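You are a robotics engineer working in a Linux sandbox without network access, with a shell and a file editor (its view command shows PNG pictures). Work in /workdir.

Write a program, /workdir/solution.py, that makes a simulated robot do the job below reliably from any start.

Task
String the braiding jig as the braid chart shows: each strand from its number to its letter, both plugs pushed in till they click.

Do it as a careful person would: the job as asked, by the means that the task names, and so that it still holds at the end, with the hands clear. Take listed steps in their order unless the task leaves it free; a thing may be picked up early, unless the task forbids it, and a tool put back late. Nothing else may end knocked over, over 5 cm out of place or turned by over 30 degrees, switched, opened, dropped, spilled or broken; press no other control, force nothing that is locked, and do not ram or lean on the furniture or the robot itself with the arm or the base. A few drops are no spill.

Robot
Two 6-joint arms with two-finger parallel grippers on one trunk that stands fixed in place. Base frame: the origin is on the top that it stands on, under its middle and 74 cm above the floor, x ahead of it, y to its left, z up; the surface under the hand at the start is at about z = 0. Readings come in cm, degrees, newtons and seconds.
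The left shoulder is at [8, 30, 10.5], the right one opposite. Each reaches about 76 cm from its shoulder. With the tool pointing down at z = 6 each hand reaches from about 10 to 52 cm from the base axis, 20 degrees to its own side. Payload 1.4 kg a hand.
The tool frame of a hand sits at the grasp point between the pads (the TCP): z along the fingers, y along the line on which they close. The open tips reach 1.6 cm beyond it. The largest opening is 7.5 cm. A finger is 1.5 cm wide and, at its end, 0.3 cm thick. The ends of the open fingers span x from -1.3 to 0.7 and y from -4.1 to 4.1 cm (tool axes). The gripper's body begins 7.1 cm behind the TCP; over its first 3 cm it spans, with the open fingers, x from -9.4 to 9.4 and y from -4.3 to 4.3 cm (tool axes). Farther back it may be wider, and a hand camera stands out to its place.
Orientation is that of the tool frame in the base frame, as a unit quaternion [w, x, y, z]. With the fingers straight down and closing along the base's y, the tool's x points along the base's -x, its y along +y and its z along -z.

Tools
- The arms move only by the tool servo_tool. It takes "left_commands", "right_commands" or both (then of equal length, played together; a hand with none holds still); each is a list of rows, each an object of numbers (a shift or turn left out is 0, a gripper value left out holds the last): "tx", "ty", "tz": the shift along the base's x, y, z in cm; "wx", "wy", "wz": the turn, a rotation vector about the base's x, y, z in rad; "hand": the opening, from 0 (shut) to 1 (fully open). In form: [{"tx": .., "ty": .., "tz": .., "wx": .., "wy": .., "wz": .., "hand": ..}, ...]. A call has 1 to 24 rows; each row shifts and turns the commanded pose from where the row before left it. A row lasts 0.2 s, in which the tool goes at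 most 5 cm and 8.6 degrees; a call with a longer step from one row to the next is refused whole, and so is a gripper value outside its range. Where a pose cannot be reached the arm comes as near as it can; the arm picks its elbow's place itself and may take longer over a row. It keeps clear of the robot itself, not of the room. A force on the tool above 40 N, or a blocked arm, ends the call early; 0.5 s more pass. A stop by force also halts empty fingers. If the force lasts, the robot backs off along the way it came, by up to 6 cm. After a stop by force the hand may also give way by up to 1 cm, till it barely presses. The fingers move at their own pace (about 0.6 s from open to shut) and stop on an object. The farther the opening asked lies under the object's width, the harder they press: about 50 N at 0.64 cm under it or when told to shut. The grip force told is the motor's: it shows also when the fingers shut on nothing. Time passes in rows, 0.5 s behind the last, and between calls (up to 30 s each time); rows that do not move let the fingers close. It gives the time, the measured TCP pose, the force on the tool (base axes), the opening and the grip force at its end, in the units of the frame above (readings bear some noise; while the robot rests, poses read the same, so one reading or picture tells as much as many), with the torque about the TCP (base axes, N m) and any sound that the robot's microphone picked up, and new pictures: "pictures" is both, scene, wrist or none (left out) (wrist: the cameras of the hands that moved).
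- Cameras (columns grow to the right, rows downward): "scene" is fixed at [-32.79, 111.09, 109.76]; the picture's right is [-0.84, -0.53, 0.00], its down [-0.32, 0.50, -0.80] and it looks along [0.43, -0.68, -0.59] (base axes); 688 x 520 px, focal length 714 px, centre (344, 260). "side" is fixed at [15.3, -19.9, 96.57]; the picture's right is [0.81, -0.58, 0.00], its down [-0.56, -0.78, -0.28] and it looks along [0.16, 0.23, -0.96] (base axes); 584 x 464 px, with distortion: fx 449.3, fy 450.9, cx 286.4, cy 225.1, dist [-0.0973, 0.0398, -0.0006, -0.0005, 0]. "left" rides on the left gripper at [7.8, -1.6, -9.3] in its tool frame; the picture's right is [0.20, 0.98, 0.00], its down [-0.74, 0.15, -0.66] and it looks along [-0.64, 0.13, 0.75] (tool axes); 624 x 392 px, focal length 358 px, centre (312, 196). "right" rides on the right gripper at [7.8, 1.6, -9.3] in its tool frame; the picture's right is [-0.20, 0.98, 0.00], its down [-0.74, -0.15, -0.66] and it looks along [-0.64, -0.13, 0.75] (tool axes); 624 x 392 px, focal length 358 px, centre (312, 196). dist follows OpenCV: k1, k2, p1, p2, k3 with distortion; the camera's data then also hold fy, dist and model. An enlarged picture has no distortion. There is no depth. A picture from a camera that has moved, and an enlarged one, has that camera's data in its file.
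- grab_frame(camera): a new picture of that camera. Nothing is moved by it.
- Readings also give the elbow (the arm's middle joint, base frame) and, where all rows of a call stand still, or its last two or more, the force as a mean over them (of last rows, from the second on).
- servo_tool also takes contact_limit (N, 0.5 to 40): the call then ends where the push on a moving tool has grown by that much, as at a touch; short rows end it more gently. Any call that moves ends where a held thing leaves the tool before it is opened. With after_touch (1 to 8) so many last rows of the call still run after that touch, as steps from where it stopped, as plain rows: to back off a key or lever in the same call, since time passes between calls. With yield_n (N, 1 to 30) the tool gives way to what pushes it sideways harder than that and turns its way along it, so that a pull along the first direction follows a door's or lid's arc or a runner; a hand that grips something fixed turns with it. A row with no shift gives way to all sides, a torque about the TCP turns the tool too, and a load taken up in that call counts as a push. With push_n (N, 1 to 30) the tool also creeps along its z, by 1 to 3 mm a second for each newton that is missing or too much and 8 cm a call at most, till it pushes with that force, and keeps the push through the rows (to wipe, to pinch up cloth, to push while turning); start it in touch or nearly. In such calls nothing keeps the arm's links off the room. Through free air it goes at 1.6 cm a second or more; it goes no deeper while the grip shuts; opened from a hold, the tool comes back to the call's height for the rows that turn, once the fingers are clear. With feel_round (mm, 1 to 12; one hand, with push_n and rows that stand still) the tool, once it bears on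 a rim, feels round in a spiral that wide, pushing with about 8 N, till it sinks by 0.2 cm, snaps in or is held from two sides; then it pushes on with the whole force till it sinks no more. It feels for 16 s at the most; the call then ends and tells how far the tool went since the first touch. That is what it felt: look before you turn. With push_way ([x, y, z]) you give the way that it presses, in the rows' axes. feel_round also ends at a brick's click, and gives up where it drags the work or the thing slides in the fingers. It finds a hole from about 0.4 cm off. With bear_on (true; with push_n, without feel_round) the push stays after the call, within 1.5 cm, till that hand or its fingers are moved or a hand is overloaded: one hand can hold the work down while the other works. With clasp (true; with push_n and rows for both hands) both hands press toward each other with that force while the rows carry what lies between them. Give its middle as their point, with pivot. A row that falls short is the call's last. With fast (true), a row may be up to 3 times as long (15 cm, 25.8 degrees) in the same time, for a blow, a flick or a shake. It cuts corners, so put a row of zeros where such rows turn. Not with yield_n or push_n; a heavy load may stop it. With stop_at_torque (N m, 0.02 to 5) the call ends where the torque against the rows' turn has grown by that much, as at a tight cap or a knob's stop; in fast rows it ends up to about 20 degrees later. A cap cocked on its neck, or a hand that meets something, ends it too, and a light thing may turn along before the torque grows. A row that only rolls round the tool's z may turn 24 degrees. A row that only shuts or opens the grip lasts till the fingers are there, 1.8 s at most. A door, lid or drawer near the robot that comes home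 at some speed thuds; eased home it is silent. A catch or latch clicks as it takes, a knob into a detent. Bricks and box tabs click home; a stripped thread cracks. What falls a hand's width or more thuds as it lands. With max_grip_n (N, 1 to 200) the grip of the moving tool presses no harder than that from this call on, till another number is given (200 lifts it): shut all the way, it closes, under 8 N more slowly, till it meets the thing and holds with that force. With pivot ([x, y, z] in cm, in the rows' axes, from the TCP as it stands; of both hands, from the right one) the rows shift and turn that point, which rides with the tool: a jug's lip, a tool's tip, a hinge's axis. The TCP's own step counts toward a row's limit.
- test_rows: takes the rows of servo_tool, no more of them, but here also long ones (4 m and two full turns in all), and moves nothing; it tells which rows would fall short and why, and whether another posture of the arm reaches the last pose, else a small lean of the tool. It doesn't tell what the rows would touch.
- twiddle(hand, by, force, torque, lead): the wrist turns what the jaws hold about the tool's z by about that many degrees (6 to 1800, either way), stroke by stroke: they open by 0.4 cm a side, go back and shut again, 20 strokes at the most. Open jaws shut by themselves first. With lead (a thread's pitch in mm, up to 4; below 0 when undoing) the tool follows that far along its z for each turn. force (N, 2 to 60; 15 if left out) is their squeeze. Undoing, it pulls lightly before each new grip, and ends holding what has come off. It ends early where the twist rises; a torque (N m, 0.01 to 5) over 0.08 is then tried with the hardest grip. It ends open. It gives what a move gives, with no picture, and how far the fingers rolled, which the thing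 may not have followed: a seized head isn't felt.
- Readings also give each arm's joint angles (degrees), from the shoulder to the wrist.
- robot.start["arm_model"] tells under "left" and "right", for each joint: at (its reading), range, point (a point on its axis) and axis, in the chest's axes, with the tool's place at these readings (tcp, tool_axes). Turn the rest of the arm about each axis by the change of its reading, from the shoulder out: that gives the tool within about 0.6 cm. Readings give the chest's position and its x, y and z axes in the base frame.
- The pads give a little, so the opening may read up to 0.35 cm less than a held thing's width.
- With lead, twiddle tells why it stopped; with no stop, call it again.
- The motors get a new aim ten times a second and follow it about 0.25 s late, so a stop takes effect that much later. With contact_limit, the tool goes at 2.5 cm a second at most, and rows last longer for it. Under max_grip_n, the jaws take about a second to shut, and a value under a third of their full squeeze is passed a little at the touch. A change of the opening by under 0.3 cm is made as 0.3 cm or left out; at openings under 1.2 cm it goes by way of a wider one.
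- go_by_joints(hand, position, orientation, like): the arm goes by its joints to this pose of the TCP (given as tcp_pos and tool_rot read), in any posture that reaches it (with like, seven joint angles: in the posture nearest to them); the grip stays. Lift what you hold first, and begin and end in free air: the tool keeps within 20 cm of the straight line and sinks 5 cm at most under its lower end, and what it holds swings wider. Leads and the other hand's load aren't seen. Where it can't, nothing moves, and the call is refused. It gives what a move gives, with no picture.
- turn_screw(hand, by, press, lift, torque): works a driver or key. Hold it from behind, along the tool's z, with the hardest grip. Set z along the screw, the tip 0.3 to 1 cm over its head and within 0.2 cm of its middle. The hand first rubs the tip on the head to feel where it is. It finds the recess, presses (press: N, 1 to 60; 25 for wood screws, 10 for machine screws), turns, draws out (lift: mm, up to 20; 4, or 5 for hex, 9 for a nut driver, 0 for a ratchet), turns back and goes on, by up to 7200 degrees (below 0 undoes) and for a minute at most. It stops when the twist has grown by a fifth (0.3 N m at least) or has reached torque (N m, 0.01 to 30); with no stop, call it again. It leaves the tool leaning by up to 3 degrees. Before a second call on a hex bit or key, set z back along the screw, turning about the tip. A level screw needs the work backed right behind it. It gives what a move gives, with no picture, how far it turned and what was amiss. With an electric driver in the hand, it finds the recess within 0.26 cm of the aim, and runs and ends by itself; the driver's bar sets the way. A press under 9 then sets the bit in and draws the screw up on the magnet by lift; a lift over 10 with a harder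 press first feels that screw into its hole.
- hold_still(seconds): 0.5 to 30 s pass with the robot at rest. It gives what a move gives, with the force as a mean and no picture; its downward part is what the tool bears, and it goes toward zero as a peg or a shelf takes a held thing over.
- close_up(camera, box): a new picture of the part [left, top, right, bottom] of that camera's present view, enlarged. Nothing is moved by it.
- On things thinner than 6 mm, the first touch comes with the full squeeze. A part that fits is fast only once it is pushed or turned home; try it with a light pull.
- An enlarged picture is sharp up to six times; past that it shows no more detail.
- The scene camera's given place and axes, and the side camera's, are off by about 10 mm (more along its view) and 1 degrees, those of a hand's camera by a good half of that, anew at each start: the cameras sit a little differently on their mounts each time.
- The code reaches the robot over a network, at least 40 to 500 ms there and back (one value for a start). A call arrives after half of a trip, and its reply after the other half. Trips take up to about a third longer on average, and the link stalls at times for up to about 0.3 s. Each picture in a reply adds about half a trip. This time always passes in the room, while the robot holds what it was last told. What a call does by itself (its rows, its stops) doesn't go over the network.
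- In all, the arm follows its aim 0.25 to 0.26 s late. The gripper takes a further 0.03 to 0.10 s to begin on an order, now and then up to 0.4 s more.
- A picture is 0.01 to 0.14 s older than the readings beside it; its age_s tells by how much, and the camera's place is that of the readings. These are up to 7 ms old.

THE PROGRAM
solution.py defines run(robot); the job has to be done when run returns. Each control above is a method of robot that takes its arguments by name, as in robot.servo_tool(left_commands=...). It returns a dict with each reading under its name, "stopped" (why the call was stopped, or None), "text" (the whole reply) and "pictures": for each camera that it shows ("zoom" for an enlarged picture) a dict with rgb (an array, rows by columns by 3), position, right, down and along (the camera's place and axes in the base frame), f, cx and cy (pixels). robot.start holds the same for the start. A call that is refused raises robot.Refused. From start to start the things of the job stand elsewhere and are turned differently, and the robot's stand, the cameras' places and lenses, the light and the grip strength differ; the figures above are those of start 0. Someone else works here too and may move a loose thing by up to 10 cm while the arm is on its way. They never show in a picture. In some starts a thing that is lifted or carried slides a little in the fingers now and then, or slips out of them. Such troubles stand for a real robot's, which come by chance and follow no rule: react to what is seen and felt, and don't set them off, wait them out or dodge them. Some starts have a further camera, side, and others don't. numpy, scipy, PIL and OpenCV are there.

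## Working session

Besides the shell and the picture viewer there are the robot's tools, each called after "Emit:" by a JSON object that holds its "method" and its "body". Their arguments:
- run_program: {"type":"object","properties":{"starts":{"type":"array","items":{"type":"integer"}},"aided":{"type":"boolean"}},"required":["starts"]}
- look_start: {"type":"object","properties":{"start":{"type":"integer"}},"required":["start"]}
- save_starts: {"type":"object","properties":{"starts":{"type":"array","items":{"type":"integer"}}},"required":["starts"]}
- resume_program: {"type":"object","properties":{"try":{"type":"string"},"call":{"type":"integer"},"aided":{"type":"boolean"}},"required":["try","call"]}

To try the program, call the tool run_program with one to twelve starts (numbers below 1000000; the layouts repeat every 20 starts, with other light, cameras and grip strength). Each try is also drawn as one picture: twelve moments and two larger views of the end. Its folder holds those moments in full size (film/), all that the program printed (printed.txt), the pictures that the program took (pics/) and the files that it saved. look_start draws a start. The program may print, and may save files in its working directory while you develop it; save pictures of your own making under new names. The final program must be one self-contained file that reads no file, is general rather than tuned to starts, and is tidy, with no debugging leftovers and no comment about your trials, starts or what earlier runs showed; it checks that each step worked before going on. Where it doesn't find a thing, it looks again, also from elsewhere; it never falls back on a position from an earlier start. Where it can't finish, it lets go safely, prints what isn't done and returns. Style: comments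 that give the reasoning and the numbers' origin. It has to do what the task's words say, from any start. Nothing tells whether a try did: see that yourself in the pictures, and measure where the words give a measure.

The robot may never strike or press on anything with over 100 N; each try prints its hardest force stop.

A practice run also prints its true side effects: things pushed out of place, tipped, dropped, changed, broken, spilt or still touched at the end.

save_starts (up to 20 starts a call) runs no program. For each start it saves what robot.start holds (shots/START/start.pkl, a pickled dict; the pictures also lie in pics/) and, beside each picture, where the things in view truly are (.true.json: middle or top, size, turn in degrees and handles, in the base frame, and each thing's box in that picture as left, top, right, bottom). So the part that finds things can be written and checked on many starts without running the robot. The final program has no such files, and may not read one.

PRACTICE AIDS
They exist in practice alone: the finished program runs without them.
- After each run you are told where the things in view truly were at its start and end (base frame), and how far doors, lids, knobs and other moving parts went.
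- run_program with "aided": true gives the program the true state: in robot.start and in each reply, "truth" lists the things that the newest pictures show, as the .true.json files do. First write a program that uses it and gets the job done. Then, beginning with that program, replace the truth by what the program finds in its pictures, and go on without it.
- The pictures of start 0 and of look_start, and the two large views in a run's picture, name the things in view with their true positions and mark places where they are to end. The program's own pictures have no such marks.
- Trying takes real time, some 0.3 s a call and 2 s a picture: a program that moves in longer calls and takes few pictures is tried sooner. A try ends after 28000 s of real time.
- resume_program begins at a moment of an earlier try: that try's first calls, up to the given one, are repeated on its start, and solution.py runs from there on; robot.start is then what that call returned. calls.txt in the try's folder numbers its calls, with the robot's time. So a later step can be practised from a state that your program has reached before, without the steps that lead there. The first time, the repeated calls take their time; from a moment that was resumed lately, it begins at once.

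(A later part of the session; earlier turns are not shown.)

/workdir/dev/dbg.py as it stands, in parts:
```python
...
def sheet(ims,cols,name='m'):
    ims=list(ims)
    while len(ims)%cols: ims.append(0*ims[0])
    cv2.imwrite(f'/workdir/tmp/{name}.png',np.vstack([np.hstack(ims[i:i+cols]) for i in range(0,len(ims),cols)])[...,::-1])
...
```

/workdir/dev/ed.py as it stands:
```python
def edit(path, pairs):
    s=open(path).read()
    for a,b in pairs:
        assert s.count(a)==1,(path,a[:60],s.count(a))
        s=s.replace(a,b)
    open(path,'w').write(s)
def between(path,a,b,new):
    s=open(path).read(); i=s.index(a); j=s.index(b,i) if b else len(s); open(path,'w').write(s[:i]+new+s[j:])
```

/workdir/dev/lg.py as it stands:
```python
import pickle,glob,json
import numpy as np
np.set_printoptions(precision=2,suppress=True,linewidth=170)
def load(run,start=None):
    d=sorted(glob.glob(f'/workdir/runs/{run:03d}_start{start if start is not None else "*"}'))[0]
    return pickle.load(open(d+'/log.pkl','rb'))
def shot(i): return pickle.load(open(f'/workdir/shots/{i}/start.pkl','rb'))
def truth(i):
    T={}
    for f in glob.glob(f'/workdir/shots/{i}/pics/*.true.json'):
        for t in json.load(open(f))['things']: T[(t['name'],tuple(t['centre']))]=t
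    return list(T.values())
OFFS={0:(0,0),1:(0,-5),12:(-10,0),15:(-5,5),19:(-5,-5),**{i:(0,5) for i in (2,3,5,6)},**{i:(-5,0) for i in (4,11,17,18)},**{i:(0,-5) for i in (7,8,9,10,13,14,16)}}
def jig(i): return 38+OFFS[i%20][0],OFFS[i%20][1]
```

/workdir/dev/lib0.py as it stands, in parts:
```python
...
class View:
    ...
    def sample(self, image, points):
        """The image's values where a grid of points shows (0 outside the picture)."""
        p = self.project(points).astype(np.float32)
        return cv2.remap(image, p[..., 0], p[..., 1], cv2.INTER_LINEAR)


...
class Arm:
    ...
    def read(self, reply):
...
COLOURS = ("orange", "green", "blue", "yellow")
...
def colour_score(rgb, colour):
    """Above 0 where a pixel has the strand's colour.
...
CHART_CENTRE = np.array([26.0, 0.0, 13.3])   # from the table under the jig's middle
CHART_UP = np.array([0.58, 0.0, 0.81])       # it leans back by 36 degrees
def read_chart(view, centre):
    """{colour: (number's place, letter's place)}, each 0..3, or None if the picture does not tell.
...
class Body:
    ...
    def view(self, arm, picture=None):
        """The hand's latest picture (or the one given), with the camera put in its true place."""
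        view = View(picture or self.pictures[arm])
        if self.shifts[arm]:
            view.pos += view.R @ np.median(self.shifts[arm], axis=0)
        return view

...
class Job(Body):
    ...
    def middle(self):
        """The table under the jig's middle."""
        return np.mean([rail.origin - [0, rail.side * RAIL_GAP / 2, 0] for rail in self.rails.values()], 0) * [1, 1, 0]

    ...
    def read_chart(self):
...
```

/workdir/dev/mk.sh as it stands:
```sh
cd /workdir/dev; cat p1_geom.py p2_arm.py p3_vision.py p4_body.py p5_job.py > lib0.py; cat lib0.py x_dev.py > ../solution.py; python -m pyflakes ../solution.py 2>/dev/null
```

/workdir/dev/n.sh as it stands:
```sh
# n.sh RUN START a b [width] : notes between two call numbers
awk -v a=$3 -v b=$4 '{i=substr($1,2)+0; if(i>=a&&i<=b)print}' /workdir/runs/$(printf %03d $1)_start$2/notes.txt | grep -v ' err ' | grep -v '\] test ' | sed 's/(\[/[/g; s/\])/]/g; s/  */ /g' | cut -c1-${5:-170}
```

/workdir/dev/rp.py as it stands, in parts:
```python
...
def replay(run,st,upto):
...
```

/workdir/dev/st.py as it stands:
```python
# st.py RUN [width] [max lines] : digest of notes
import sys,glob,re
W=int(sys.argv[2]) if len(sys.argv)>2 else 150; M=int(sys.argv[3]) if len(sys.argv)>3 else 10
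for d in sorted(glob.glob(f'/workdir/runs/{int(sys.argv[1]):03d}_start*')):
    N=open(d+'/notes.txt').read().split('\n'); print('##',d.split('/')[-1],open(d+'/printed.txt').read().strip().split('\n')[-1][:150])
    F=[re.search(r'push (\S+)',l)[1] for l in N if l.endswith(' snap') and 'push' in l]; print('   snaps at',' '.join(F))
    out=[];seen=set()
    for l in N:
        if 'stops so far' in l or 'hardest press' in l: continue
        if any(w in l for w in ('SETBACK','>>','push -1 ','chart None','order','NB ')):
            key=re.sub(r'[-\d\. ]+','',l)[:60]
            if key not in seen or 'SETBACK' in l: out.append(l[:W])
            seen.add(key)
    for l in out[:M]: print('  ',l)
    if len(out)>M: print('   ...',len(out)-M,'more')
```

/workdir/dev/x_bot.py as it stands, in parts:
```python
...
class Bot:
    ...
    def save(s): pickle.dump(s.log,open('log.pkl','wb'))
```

```bash
cd /workdir/dev; python st.py 21 170 14; grep -h '==\|NB\|SETBACK' /workdir/runs/021_start26/notes.txt | cut -c1-150; echo; grep -h '==\|NB\|SETBACK' /workdir/runs/021_start29/notes.txt | cut -c1-150
```

```text
## 021_start21 seated 8 {'blue': 2, 'yellow': 2, 'orange': 2, 'green': 2}
   snaps at 19 19 19 16 16 16 19 19
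   [13] order ['blue', 'yellow', 'orange', 'green']
## 021_start22 seated 8 {'blue': 2, 'yellow': 2, 'orange': 2, 'green': 2}
   snaps at 16 19 16 19 19 19 19 19
   [13] order ['blue', 'yellow', 'orange', 'green']
## 021_start24 seated 8 {'orange': 2, 'blue': 2, 'yellow': 2, 'green': 2}
   snaps at 16 16 16 16 19 16 16 19
   [13] order ['orange', 'blue', 'yellow', 'green']
## 021_start26 seated 8 {'blue': 4, 'yellow': 2, 'orange': 3, 'green': 2}
   snaps at 19 16 16 19 19 16 16 16
   [13] order ['blue', 'yellow', 'orange', 'green']
   [70] NB lay blue [12.78 32.33  0.65] 8
   [196]   push -1 [-0.14  1.3  -0.05] [-1.56 -0.56 -0.39] [-1.4, -1.72, 0.17] None
   [292] SETBACK the orange plug sits badly in the fingers
   [295] NB lay orange [-14.67  -3.27   0.65] -143
## 021_start27 seated 8 {'blue': 2, 'yellow': 2, 'orange': 2, 'green': 2}
   snaps at 16 16 16 16 16 16 19 16
   [13] chart None
   [15] order ['blue', 'yellow', 'orange', 'green']
## 021_start29 seated 8 {'blue': 2, 'yellow': 2, 'orange': 2, 'green': 3}
   snaps at 16 16 16 16 16 16 16 16
   [13] order ['blue', 'yellow', 'orange', 'green']
   [160]   push -1 [-0.36 -1.67  0.38] [ 0.27  0.56 -0.08] [-1.9, 2.12, -0.44] None
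   [220] SETBACK the green plug sits badly in the fingers
   [223] NB lay green [-13.83 -24.86   0.65] -180
[21] == blue 21 left True -12 -10 0 [-23.48  32.31   0.7 ] 160 11.0 
[41] == blue 117 left False 0 0 0 [ 0.71 23.03  0.81] -22 3.4 
[60] == blue 117 left False 0 0 0 [ 2.36 23.56  0.79] -20 3.8 
[70] NB lay blue [12.78 32.33  0.65] 8
[80] == blue 13 left True 0 0 0 [-13.95  28.57   0.65] -172 10.7 
[84] == blue 18 left True 0 -10 0 [-14.61  29.28   0.53] -175 12.7 
[118] == blue 132 left False 0 10 0 [-12.22 -15.55   0.45] -121 1.1 
[120] == blue 35 right True 0 -18 0 [-13.24 -13.37   0.68] -125 0.9 
[125] == blue 152 right True 0 0 7 [-7.45 -8.16  1.95] -131 1.7 
[133] NB lay blue [-14.36  -1.96   0.65] -131
[140] == blue 21 right True 0 0 0 [-18.95  -7.24   0.65] -131 4.0 
[143] == blue 21 right True 0 0 0 [-19.    -7.08   0.75] -154 3.3 
[166] == yellow 14 right True 0 0 0 [-14.62 -17.61   0.4 ] 165 1.6 
[168] == yellow 24 right True 0 18 0 [-14.99 -16.7    0.71] 175 1.5 
[170] == yellow 31 right True 0 18 0 [-15.5  -15.78   0.7 ] 174 0.8 
[213] == yellow 24 left True 0 0 0 [-13.74   8.06   0.77] 142 1.0 
[215] == yellow 19 left True 0 0 0 [-13.98   8.57   0.32] 148 1.6 
[240] == orange 12 left True 0 10 0 [-20.22  21.47   0.65] 171 2.2 
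[247] == orange 16 left True 0 18 0 [-21.1   20.76   0.59] 170 2.7 
[277] == orange 28 right True 0 0 0 [-12.61  -6.56   0.32] -161 0.9 
[279] == orange 30 right True 0 0 0 [-12.36  -6.33   0.32] -157 0.6 
[292] SETBACK the orange plug sits badly in the fingers
[295] NB lay orange [-14.67  -3.27   0.65] -143
[302] == orange 22 right True 0 0 0 [-14.67  -3.27   0.65] -143 1.6 
[304] == orange 35 right True 0 -10 0 [-12.3   -2.62   0.32] -152 0.7 
[327] == green 13 right True 0 -10 0 [-27.64 -20.89   0.61] 164 6.9 
[330] == green 7 right True 0 0 0 [-25.28 -22.85   0.63] 169 6.7 
[359] == green 20 left True 0 0 0 [-13.11   3.85   0.32] 167 1.2 
[361] == green 22 left True 0 0 0 [-13.02   4.61   0.32] 161 1.0 

[14] == blue 14 left True 0 0 0 [-20.87  20.65   0.59] -158 5.4 
[18] == blue 14 left True 0 0 0 [-20.83  20.3    0.61] -160 5.0 
[47] == blue 30 right True 0 -10 0 [-12.31 -11.77   0.44] -124 0.8 
[49] == blue 32 right True 0 -10 0 [-12.05 -11.77   0.32] -123 0.6 
[74] == yellow 13 right True 0 -10 0 [-22.2  -20.37   0.73] -179 2.2 
[79] == yellow 13 right True 0 -10 0 [-21.52 -20.15   0.6 ] -178 2.7 
[107] == yellow 25 left True 0 0 0 [-14.17   5.72   0.77] 138 1.3 
[109] == yellow 23 left True 0 0 0 [-14.25   6.83   0.32] 147 1.7 
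[132] == orange 11 left True 0 0 0 [-23.52  16.73   0.57] -175 4.1 
[135] == orange 11 left True 0 0 0 [-23.73  15.92   0.65] -178 3.6 
[176] == orange 25 right True 0 0 0 [-12.52  -4.43   0.32] -159 0.8 
[178] == orange 43 right True 0 -18 0 [-11.87  -4.79   0.32] -153 0.6 
[201] == green 11 right True 0 0 0 [ -9.78 -26.25   0.49] -168 6.2 
[203] == green 12 right True 0 0 0 [ -9.59 -26.48   0.69] -173 7.2 
[220] SETBACK the green plug sits badly in the fingers
[223] NB lay green [-13.83 -24.86   0.65] -180
[233] == green 9 right True 0 0 0 [-13.83 -24.86   0.65] -180 6.9 
[237] == green 15 right True 0 -10 0 [-13.8  -25.03   0.34] 179 5.7 
[279] == green 22 left True 0 0 0 [-14.29  -0.27   0.32] 168 1.7 
[281] == green 23 left True 0 0 0 [-13.51   1.31   0.32] 164 1.3 
```

View /workdir/runs/021_start26/film.png

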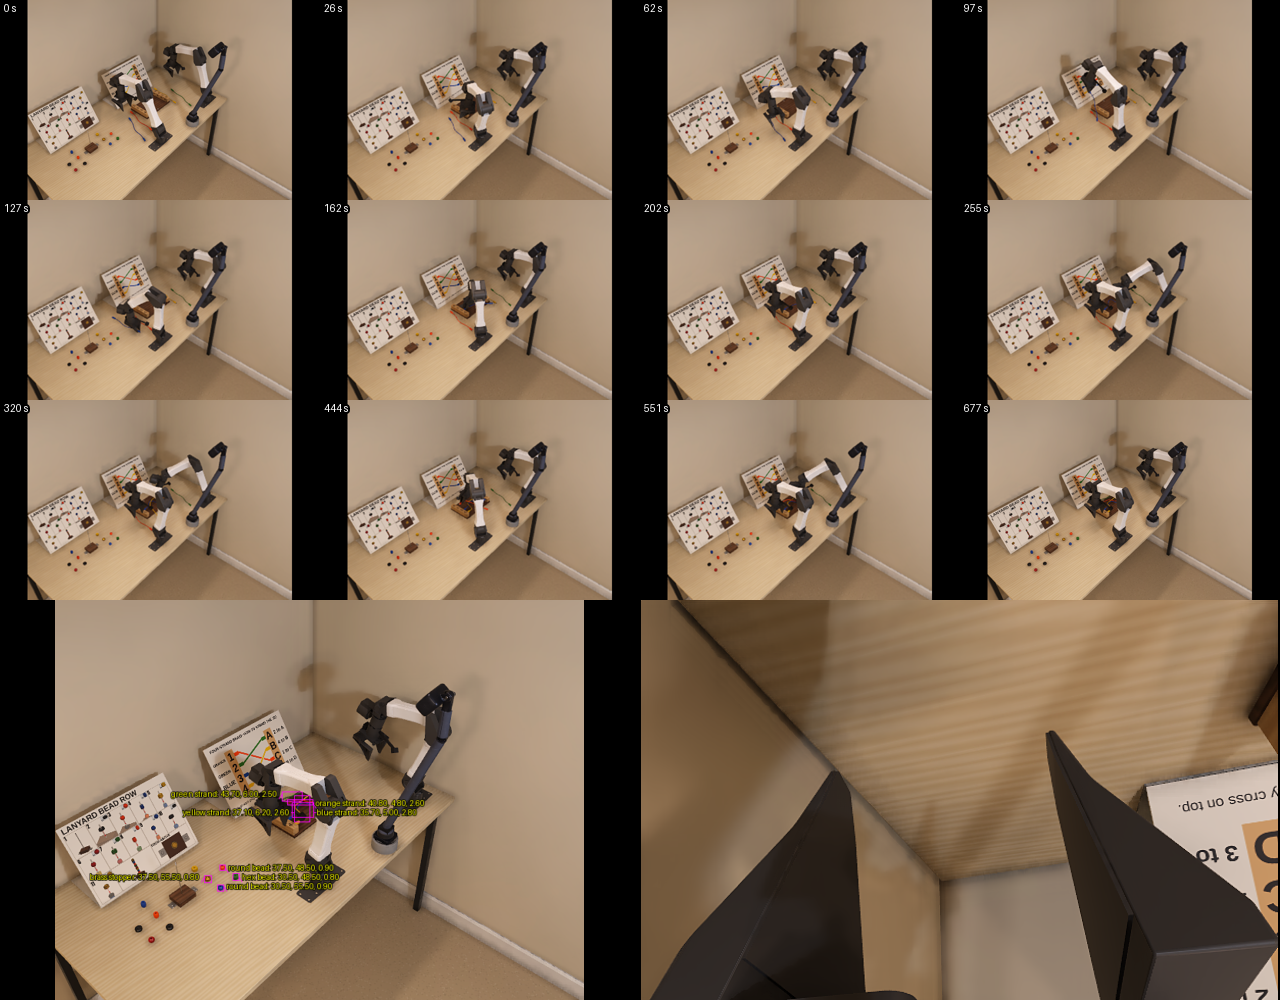

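```bash
cd /workdir/dev; cat pv.py; python - <<'EOF'
import lg
from PIL import Image
L=lg.load(21,26)
for i,(a,n,k,o) in enumerate(L[:16]): print(i,n,list(o.get('pictures',{}).keys()))
im=L[13][3]['pictures']
for k,p in im.items(): Image.fromarray(p['rgb']).resize((1248,784),Image.LANCZOS).save('/workdir/tmp/m.png')
EOF
```

```text
# pv.py RUN START COLS SCALE idx...  : pictures of logged calls (note index = len(LOG) after the call)
from dbg import *
import sys
L=load(int(sys.argv[1]),sys.argv[2]); ims=[]; sc=float(sys.argv[4])
for i in sys.argv[5:]:
    cam=i.split(':')[1] if ':' in i else None; i=int(i.split(':')[0])
    for k,p in L[i-1][3].get('pictures',{}).items():
        if cam and not k.startswith(cam): continue
        im=cv2.resize(p['rgb'],(int(624*sc),int(392*sc)),interpolation=cv2.INTER_AREA if sc<=1 else cv2.INTER_CUBIC); ims.append(text(im,f'{i} {k}'))
sheet(ims,int(sys.argv[3]))
0 start ['scene', 'right', 'left', 'side']
1 servo_tool ['right', 'left']
2 servo_tool ['right', 'left']
3 servo_tool ['right', 'left']
4 servo_tool ['right', 'left']
5 servo_tool ['right', 'left']
6 servo_tool ['right', 'left']
7 servo_tool ['right', 'left']
8 servo_tool []
9 servo_tool ['left']
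10 servo_tool []
11 servo_tool ['right']
12 servo_tool ['right']
13 test_rows []
14 test_rows []
15 test_rows []
```

View /workdir/tmp/m.png

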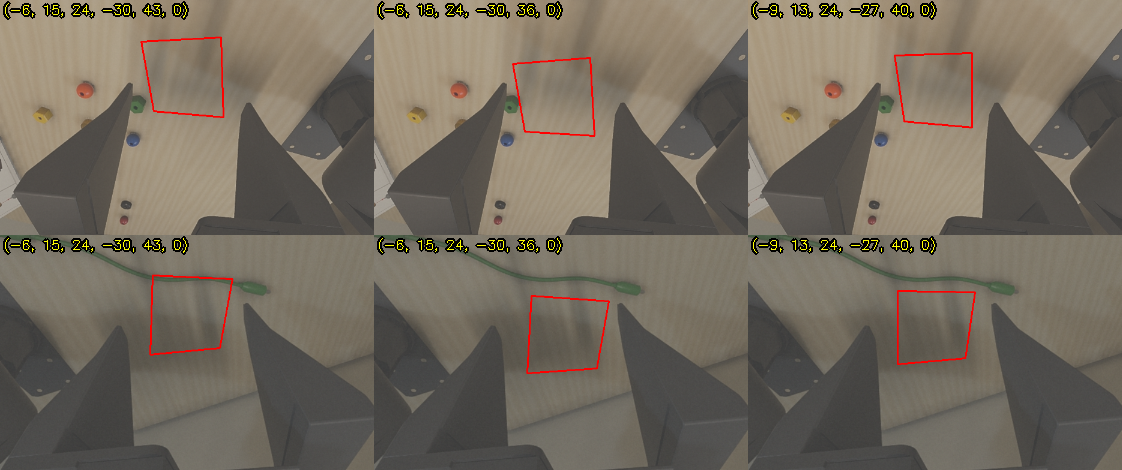

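```bash
cd /workdir/dev; python - <<'EOF'
import lg, numpy as np
from PIL import Image
a=lg.load(21,26)[12][3]['pictures']['right']['rgb']
b=lg.load(21,27)[12][3]['pictures']['right']['rgb']
ims=[Image.fromarray(x).rotate(180).resize((936,588),Image.LANCZOS) for x in (a,b)]
o=Image.new('RGB',(936,1176)); o.paste(ims[0],(0,0)); o.paste(ims[1],(0,588)); o.save('/workdir/tmp/m.png')
EOF
```

```text
(no output)
```

View /workdir/tmp/m.png

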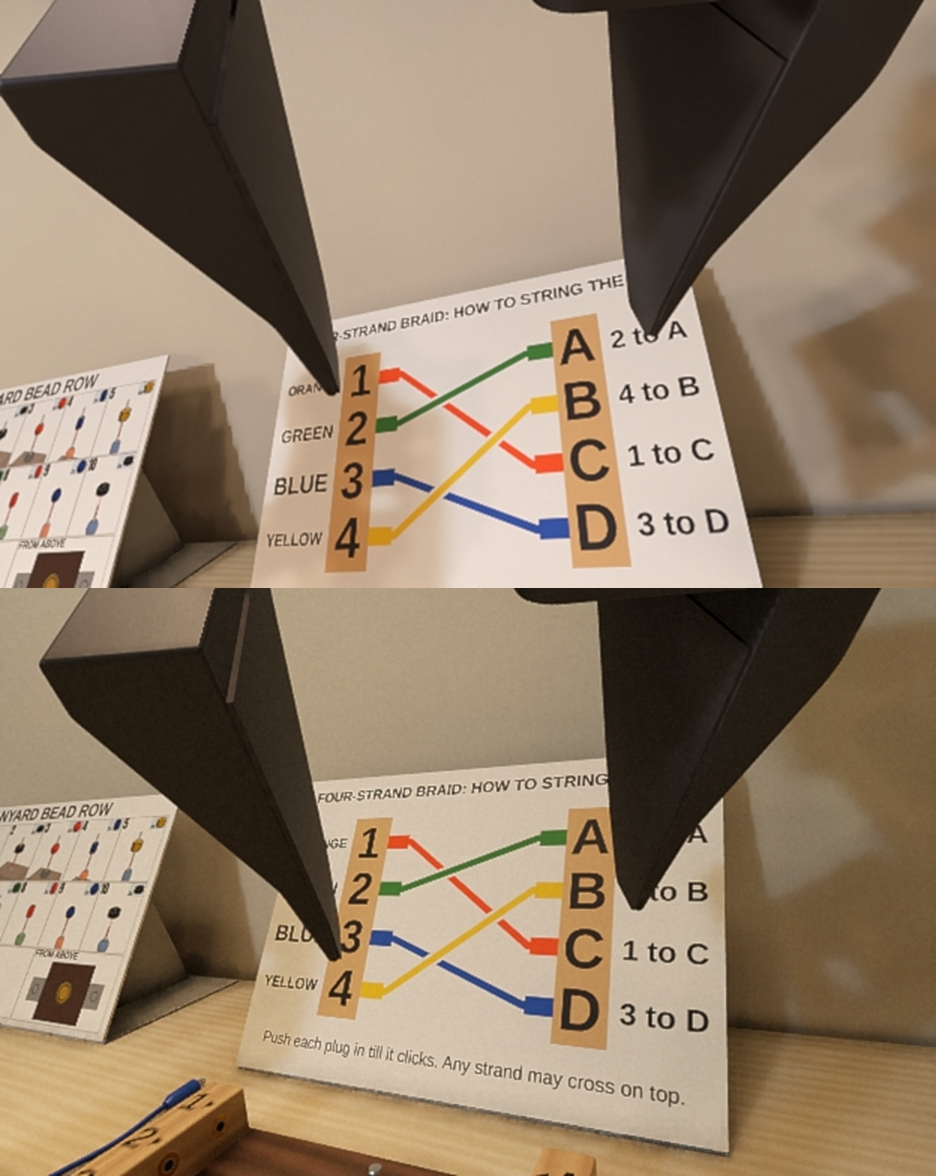

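```bash
cd /workdir/dev; cat rp.py; sh n.sh 21 26 186 206; echo; sh n.sh 21 26 279 293; echo; sh n.sh 21 29 148 172; echo; sh n.sh 21 29 203 221
```

```text
# replay a logged run up to a call: gives a Job whose arms, pictures, shifts and rails are as they were
from dbg import *
import re
class Fake:
    def __init__(s,st): s.start=st
    def test_rows(s,**k): return {'text':'ok'}
def replay(run,st,upto):
    L=load(run,st); N=open(f'/workdir/runs/{run:03d}_start{st}/notes.txt').read().split('\n')
    j=Job(Fake(L[0][3])); j.park=lambda arm:None
    j.chart={c:dict(zip(j.arms,k)) for c,k in dict(orange=(0,2),green=(1,0),blue=(2,3),yellow=(3,1)).items()}
    R=[np.array(re.search(r'\[(.*)\]',l[6:])[1].split(),float) for l in N if re.search(r'rail (left|right)',l)]
    j.rails={a:Rail(a.side,r) for a,r in zip(j.arms,R)}
    k=1
    for u in upto:
        while k<u:
            e=L[k]; k+=1
            if e[1]=='servo_tool':
                for a in j.arms: a.read(e[3])
                if k<14 or k>u-3: j.keep_pictures(e[3])
        yield j,L[u-1]
[187] held 0.98 [1.27 0.05 1.29] [ 0.98 0.02 -0.18] 1.29 1.52
[188] rail (6, [38.72, -6.89, 2.91], [-4.95, 3.77, 2.84])
[189] gap 0.1 [0.07 0.16 0.08]
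[190] push 6 [-0.2 -0.79 0.13] [ 0.54 -0.07 0.31] [-0.12, 7.98, -0.41] None
[191] push 12 [-0.12 -0.97 0.15] [ 0.18 -0.31 0. ] [-1.46, 12.95, -2.63] None
[192] push 16 [-0.04 -1.09 0.19] [-0.3 -0.34 -0.06] [-2.07, 15.81, -2.81] None
[193] push 19 [-0.02 -1.23 0.23] [-0.52 -0.25 -0.33] [-1.94, 19.48, -2.8] None
[194] push 22 [ 0.01 -1.36 0.23] [-0.59 -0.18 -0.41] [-1.86, 23.08, -1.93] None
[196] push -1 [-0.14 1.3 -0.05] [-1.56 -0.56 -0.39] [-1.4, -1.72, 0.17] None
[197] push -4 [ 0.06 3.7 -0.25] [ 4.04 -0.1 1.15] [0.39, -0.11, -0.02] None
[201] held 0.89 [1.25 0.01 1.37] [ 1. -0.01 -0.02] 1.25 1.39
[202] rail (5, [38.83, -6.75, 3.33], [-5.37, 3.85, 2.96])
[203] gap 0.1 [-0.09 -0.12 -0.11]
[204] push 6 [ 0.06 -0.67 0.09] [ 0.18 -0.64 0.04] [0.27, 8.64, -0.9] None
[205] push 12 [ 0.18 -1.03 0.19] [-0.35 -0.42 -0.36] [-1.88, 11.61, -3.15] None
[206] push 16 [ 0.22 -1.59 0.23] [-1.06 0.11 -0.64] [-1.44, 15.3, -2.75] snap

[279] == orange 30 right True 0 0 0 [-12.36 -6.33 0.32] -157 0.6 
[281] hover 3.2 1.0 [1.35 0.09 4.81] [ 1. 0.03 -0.02] [26.11 -1.28 0.28]
[283] hover 1.8 1.0 [ 1.64 -0.04 2.82] [ 1. -0. -0.02] [26.17 -1.15 0.39]
[284] touch False [1.11 0.25 0.97] [1. 0.01 0.01] [-0.43 0.24 0.96] [-1. -1.4 3.9]
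[285] width 1.17
[286] held 0.94 [1.05 0.01 0.96] [ 1. -0. 0.03] 1.05 0.93
[289] rail (8, [38.57, -7.3 , 3.04], [-5.49, 4.09, 2.93])
[292] held 0.96 [0.92 0.04 1.03] [ 1. -0.01 0.04] 0.92 1.0
[292] SETBACK the orange plug sits badly in the fingers

[148] rail (5, [37.53, 4.57, 3.49], [-4.05, -1.55, -2.79])
[151] held 1.0 [ 1.51 -0.02 1.13] [ 1. 0.02 -0.02] 1.51 1.16
[152] rail (2, [37.61, 5.13, 3.4 ], [-4.05, -1.69, -3.1 ])
[153] gap 0.1 [-0.05 -0.22 -0.26]
[154] push 6 [ 0.01 0.76 -0.05] [-0.18 0.07 -0.43] [0.61, -9.11, 0.3] None
[155] push 12 [-0.04 0.99 -0.13] [-0.04 0.07 -0.34] [-1.01, -13.04, -0.85] None
[156] push 16 [-0.07 1.12 -0.13] [ 0.2 0.16 -0.23] [0.32, -17.74, -0.72] None
[157] push 19 [-0.09 1.24 -0.17] [ 0.26 0.24 -0.06] [0.21, -20.31, -1.05] None
[158] push 22 [-0.1 1.36 -0.21] [0.32 0.17 0.12] [-0.21, -23.12, -1.07] None
[160] push -1 [-0.36 -1.67 0.38] [ 0.27 0.56 -0.08] [-1.9, 2.12, -0.44] None
[164] held 0.98 [1.47 0.01 1.08] [ 1. 0.01 -0.05] 1.48 1.15
[165] rail (3, [37.63, 5.17, 3.51], [-4.18, -1.75, -3.23])
[166] gap 0.1 [-0.04 -0.09 -0.02]
[167] push 6 [-0.1 0.84 -0.06] [ 0.49 0.21 -0.52] [0.42, -7.75, 0.23] None
[168] push 12 [-0.15 1.24 -0.08] [ 0.44 -0.09 -0.18] [1.32, -12.95, 0.38] None
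[169] push 16 [-0.16 1.86 -0.15] [0.78 0.17 0.34] [-0.88, -15.58, -1.08] snap

[203] == green 12 right True 0 0 0 [ -9.59 -26.48 0.69] -173 7.2 
[205] hover 3.2 1.0 [ 1.26 -0.17 4.18] [ 1. -0.02 0. ] [ 28.46 -31.4 0.62]
[207] hover 1.8 0.9 [1.42 0.12 2.6 ] [1. 0. 0.] [ 28.42 -31.47 0.69]
[208] touch False [ 1.53 -0.19 0.99] [1. 0.01 0.01] [-0.02 -0.2 0.98] [-0.7 0.5 4.8]
[209] width 1.19
[210] held 0.98 [ 1.48 -0.01 0.94] [ 1. -0. 0.04] 1.48 0.88
[217] rail (6, [ 38.04, -15.45, 3.49], [-1.81, 0.66, 2.78])
[220] held 0.9 [ 0.78 -0.18 2.03] [ 0.99 -0.02 0.14] 0.78 1.92
[220] SETBACK the green plug sits badly in the fingers
```

```bash
cd /workdir/dev; cat dbg.py | head -30; cat > t_chart2.py <<'EOF'
from rp import *
import sys
ims=[]
for run,st,idx in [(21,27,13),(21,26,13)]:
    for j,e in replay(run,st,[idx]):
        arm=j.arms[1]; view=j.view(arm); centre=j.middle()+CHART_CENTRE
        print(read_chart(view,centre))
        across, up = np.meshgrid(np.arange(-15, 15, 0.1), np.arange(-13, 13, 0.1))
        face = view.sample(view.rgb, centre + across[..., None] * [0, 1, 0] + up[..., None] * CHART_UP)
        m=np.zeros_like(face)
        for c,rgb in zip(COLOURS,[(255,100,0),(0,255,0),(0,0,255),(255,255,0)]):
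            m[colour_score(face,c)>0]=rgb
        ims+= [cv2.resize(x[::-1,::-1].copy(),(450,390)) for x in (face,m)]
sheet(ims,2)
EOF
python t_chart2.py
```

```text
from lg import *
from lib0 import *
import lib0
lib0.note=lambda *a,**k:print(*a)
def draw_plug(v,plug,crop=None,size=400):
    pts=plug_edges(v,plug)[0]; c=v.project(plug.face+pts@plug.frame(v.pos).T); lo,hi=c.min(0),c.max(0); m=(lo+hi)/2; h=(hi-lo).max()*.65
    if crop: m=v.project(plug.face); h=crop*v.f/np.linalg.norm(plug.face-v.pos)
    k=size/(2*h); A=np.array([[k,0,size/2-k*m[0]],[0,k,size/2-k*m[1]]])
    im=cv2.warpAffine(v.rgb,A,(size,size),flags=cv2.INTER_CUBIC)
    T=lambda p:(p*k+A[:,2])
    for p in T(c): cv2.circle(im,tuple((p*16).astype(int).tolist()),16,(255,255,255),-1,cv2.LINE_AA,4)
    return im
def sheet(ims,cols,name='m'):
    ims=list(ims)
    while len(ims)%cols: ims.append(0*ims[0])
    cv2.imwrite(f'/workdir/tmp/{name}.png',np.vstack([np.hstack(ims[i:i+cols]) for i in range(0,len(ims),cols)])[...,::-1])
def text(im,s,y=14): cv2.putText(im,s,(3,y),0,.45,(0,0,0),3);cv2.putText(im,s,(3,y),0,.45,(255,255,0),1);return im
def toolpose(o,h):
    w,x,y,z=o[h+'_tool_rot'];return np.array(o[h+'_tcp_pos']),Rotation.from_quat([x,y,z,w]).as_matrix()
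def plot(series,w=700,h=180,lines=True,title=''):
    im=np.full((h,w,3),255,np.uint8)
    X=np.concatenate([np.asarray(s[0],float) for s in series]);Y=np.concatenate([np.asarray(s[1],float) for s in series])
    x0,x1,y0,y1=X.min(),X.max()+1e-9,Y.min(),Y.max()+1e-9
    T=lambda x,y:(int(40+(x-x0)/(x1-x0)*(w-50)),int(h-15-(y-y0)/(y1-y0)*(h-25)))
    for y in np.linspace(y0,y1,5): cv2.line(im,T(x0,y),T(x1,y),(220,220,220));cv2.putText(im,'%.2f'%y,(0,T(x0,y)[1]),0,.33,(0,0,0))
    for x in np.linspace(x0,x1,5): cv2.putText(im,'%.1f'%x,(T(x,y0)[0]-15,h-2),0,.33,(0,0,0))
    if x0<0<x1: cv2.line(im,T(0,y0),T(0,y1),(150,150,150))
    for s,c in zip(series,[(0,0,255),(255,80,0),(0,150,0),(150,0,150),(0,0,0)]):
        P=[T(x,y) for x,y in zip(*s)]
        for p in P: cv2.circle(im,p,2,c,-1)
None
{'orange': (0, 2), 'green': (1, 0), 'blue': (2, 3), 'yellow': (3, 1)}
```

View /workdir/tmp/m.png

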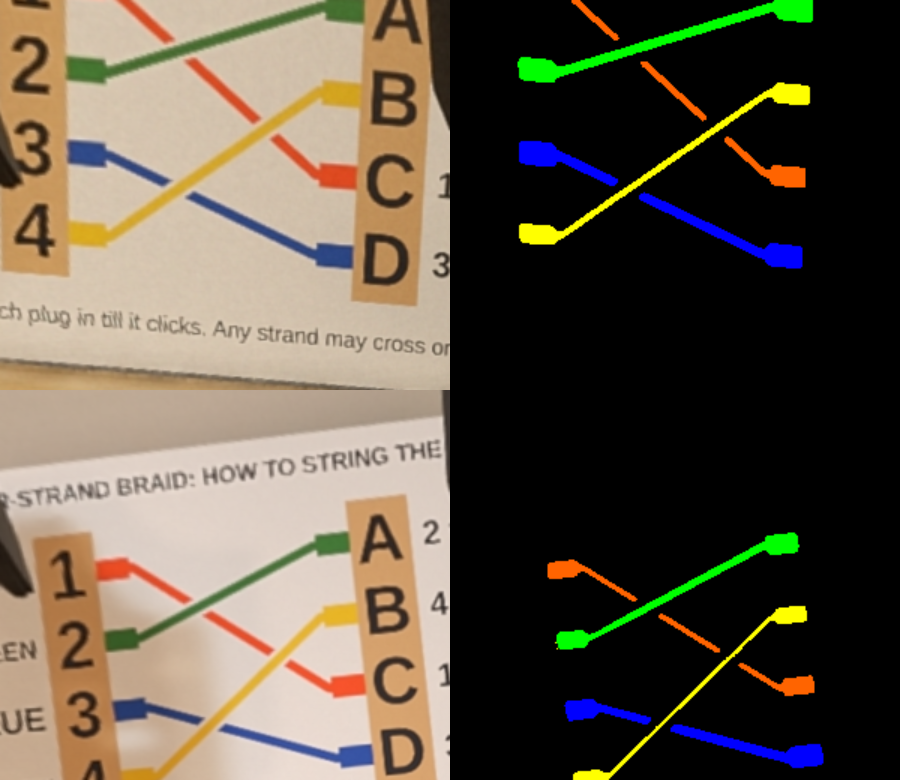

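```bash
cd /workdir/dev; cat > e13.py <<'EOF'
from ed import *
between('p3_vision.py','    across, up = np.meshgrid(np.arange(-15, 15, 0.1)','        if len(points) < 200:','''    across, up = np.meshgrid(np.arange(-22, 22, 0.1), np.arange(-22, 22, 0.1))
    face = view.sample(view.rgb, centre + across[..., None] * [0, 1, 0] + up[..., None] * CHART_UP)
    masks = [ndimage.binary_opening(colour_score(face, colour) > 0, np.ones((2, 2))) for colour in COLOURS]
    # The camera's 6 degrees of error shift the chart by up to 7 cm, so the window moves onto the lines.
    x, y, ends = 0.0, 0.0, []
    for _ in range(3):
        window = (np.abs(across - x) < 15) & (np.abs(up - y) < 13)
        coloured = window & np.any(masks, 0)
        if not coloured.any():
            return None
        x, y = across[coloured].mean(), up[coloured].mean()
    for mask in masks:
        points = np.column_stack([across[mask & window], up[mask & window]])
''')
EOF
python e13.py; sh mk.sh; cat > t_chart3.py <<'EOF'
from rp import *
import glob
good={'orange': (0, 2), 'green': (1, 0), 'blue': (2, 3), 'yellow': (3, 1)}
for d in sorted(glob.glob('/workdir/runs/0[12]*_start*')):
    run,st=d.split('/')[-1].split('_start'); run=int(run)
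    if run<15: continue
    N=open(d+'/notes.txt').read().split('\n')
    idx=[(int(l[1:l.index(']')]),'None' not in l) for l in N if '] chart' in l]
    out=[]
    try:
      for (j,e),(i,ok) in zip(replay(run,st,[i for i,_ in idx]),idx):
        name=list(e[3]['pictures'])[0]; arm=j.arms[name=='right']
        r=read_chart(j.view(arm),j.middle()+CHART_CENTRE); out.append((ok,'GOOD' if r==good else r))
    except Exception as ex: out.append(repr(ex)[:40])
    print(run,st,out)
EOF
python t_chart3.py
```

```text
15 0 []
15 12 []
15 19 []
15 5 []
16 0 [(True, 'GOOD')]
16 10 [(True, 'GOOD')]
16 12 [(True, 'GOOD')]
16 3 [(True, 'GOOD')]
16 8 [(True, 'GOOD')]
17 11 []
18 11 ["IndexError('list index out of range')"]
19 0 [(True, 'GOOD')]
19 10 [(True, 'GOOD')]
19 12 [(True, 'GOOD')]
19 14 [(False, None), (False, None), (False, None), (True, 'GOOD')]
19 3 [(True, 'GOOD')]
19 8 [(True, 'GOOD')]
20 12 [(True, 'GOOD')]
20 14 [(False, None), (False, None), (False, None), (True, 'GOOD')]
20 18 [(True, 'GOOD')]
20 3 [(True, 'GOOD')]
20 5 [(False, None), (True, 'GOOD')]
20 8 [(True, 'GOOD')]
21 21 [(True, 'GOOD')]
21 22 [(True, 'GOOD')]
21 24 [(True, 'GOOD')]
21 26 [(True, 'GOOD')]
21 27 [(False, 'GOOD'), (True, 'GOOD')]
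21 29 [(True, 'GOOD')]
```

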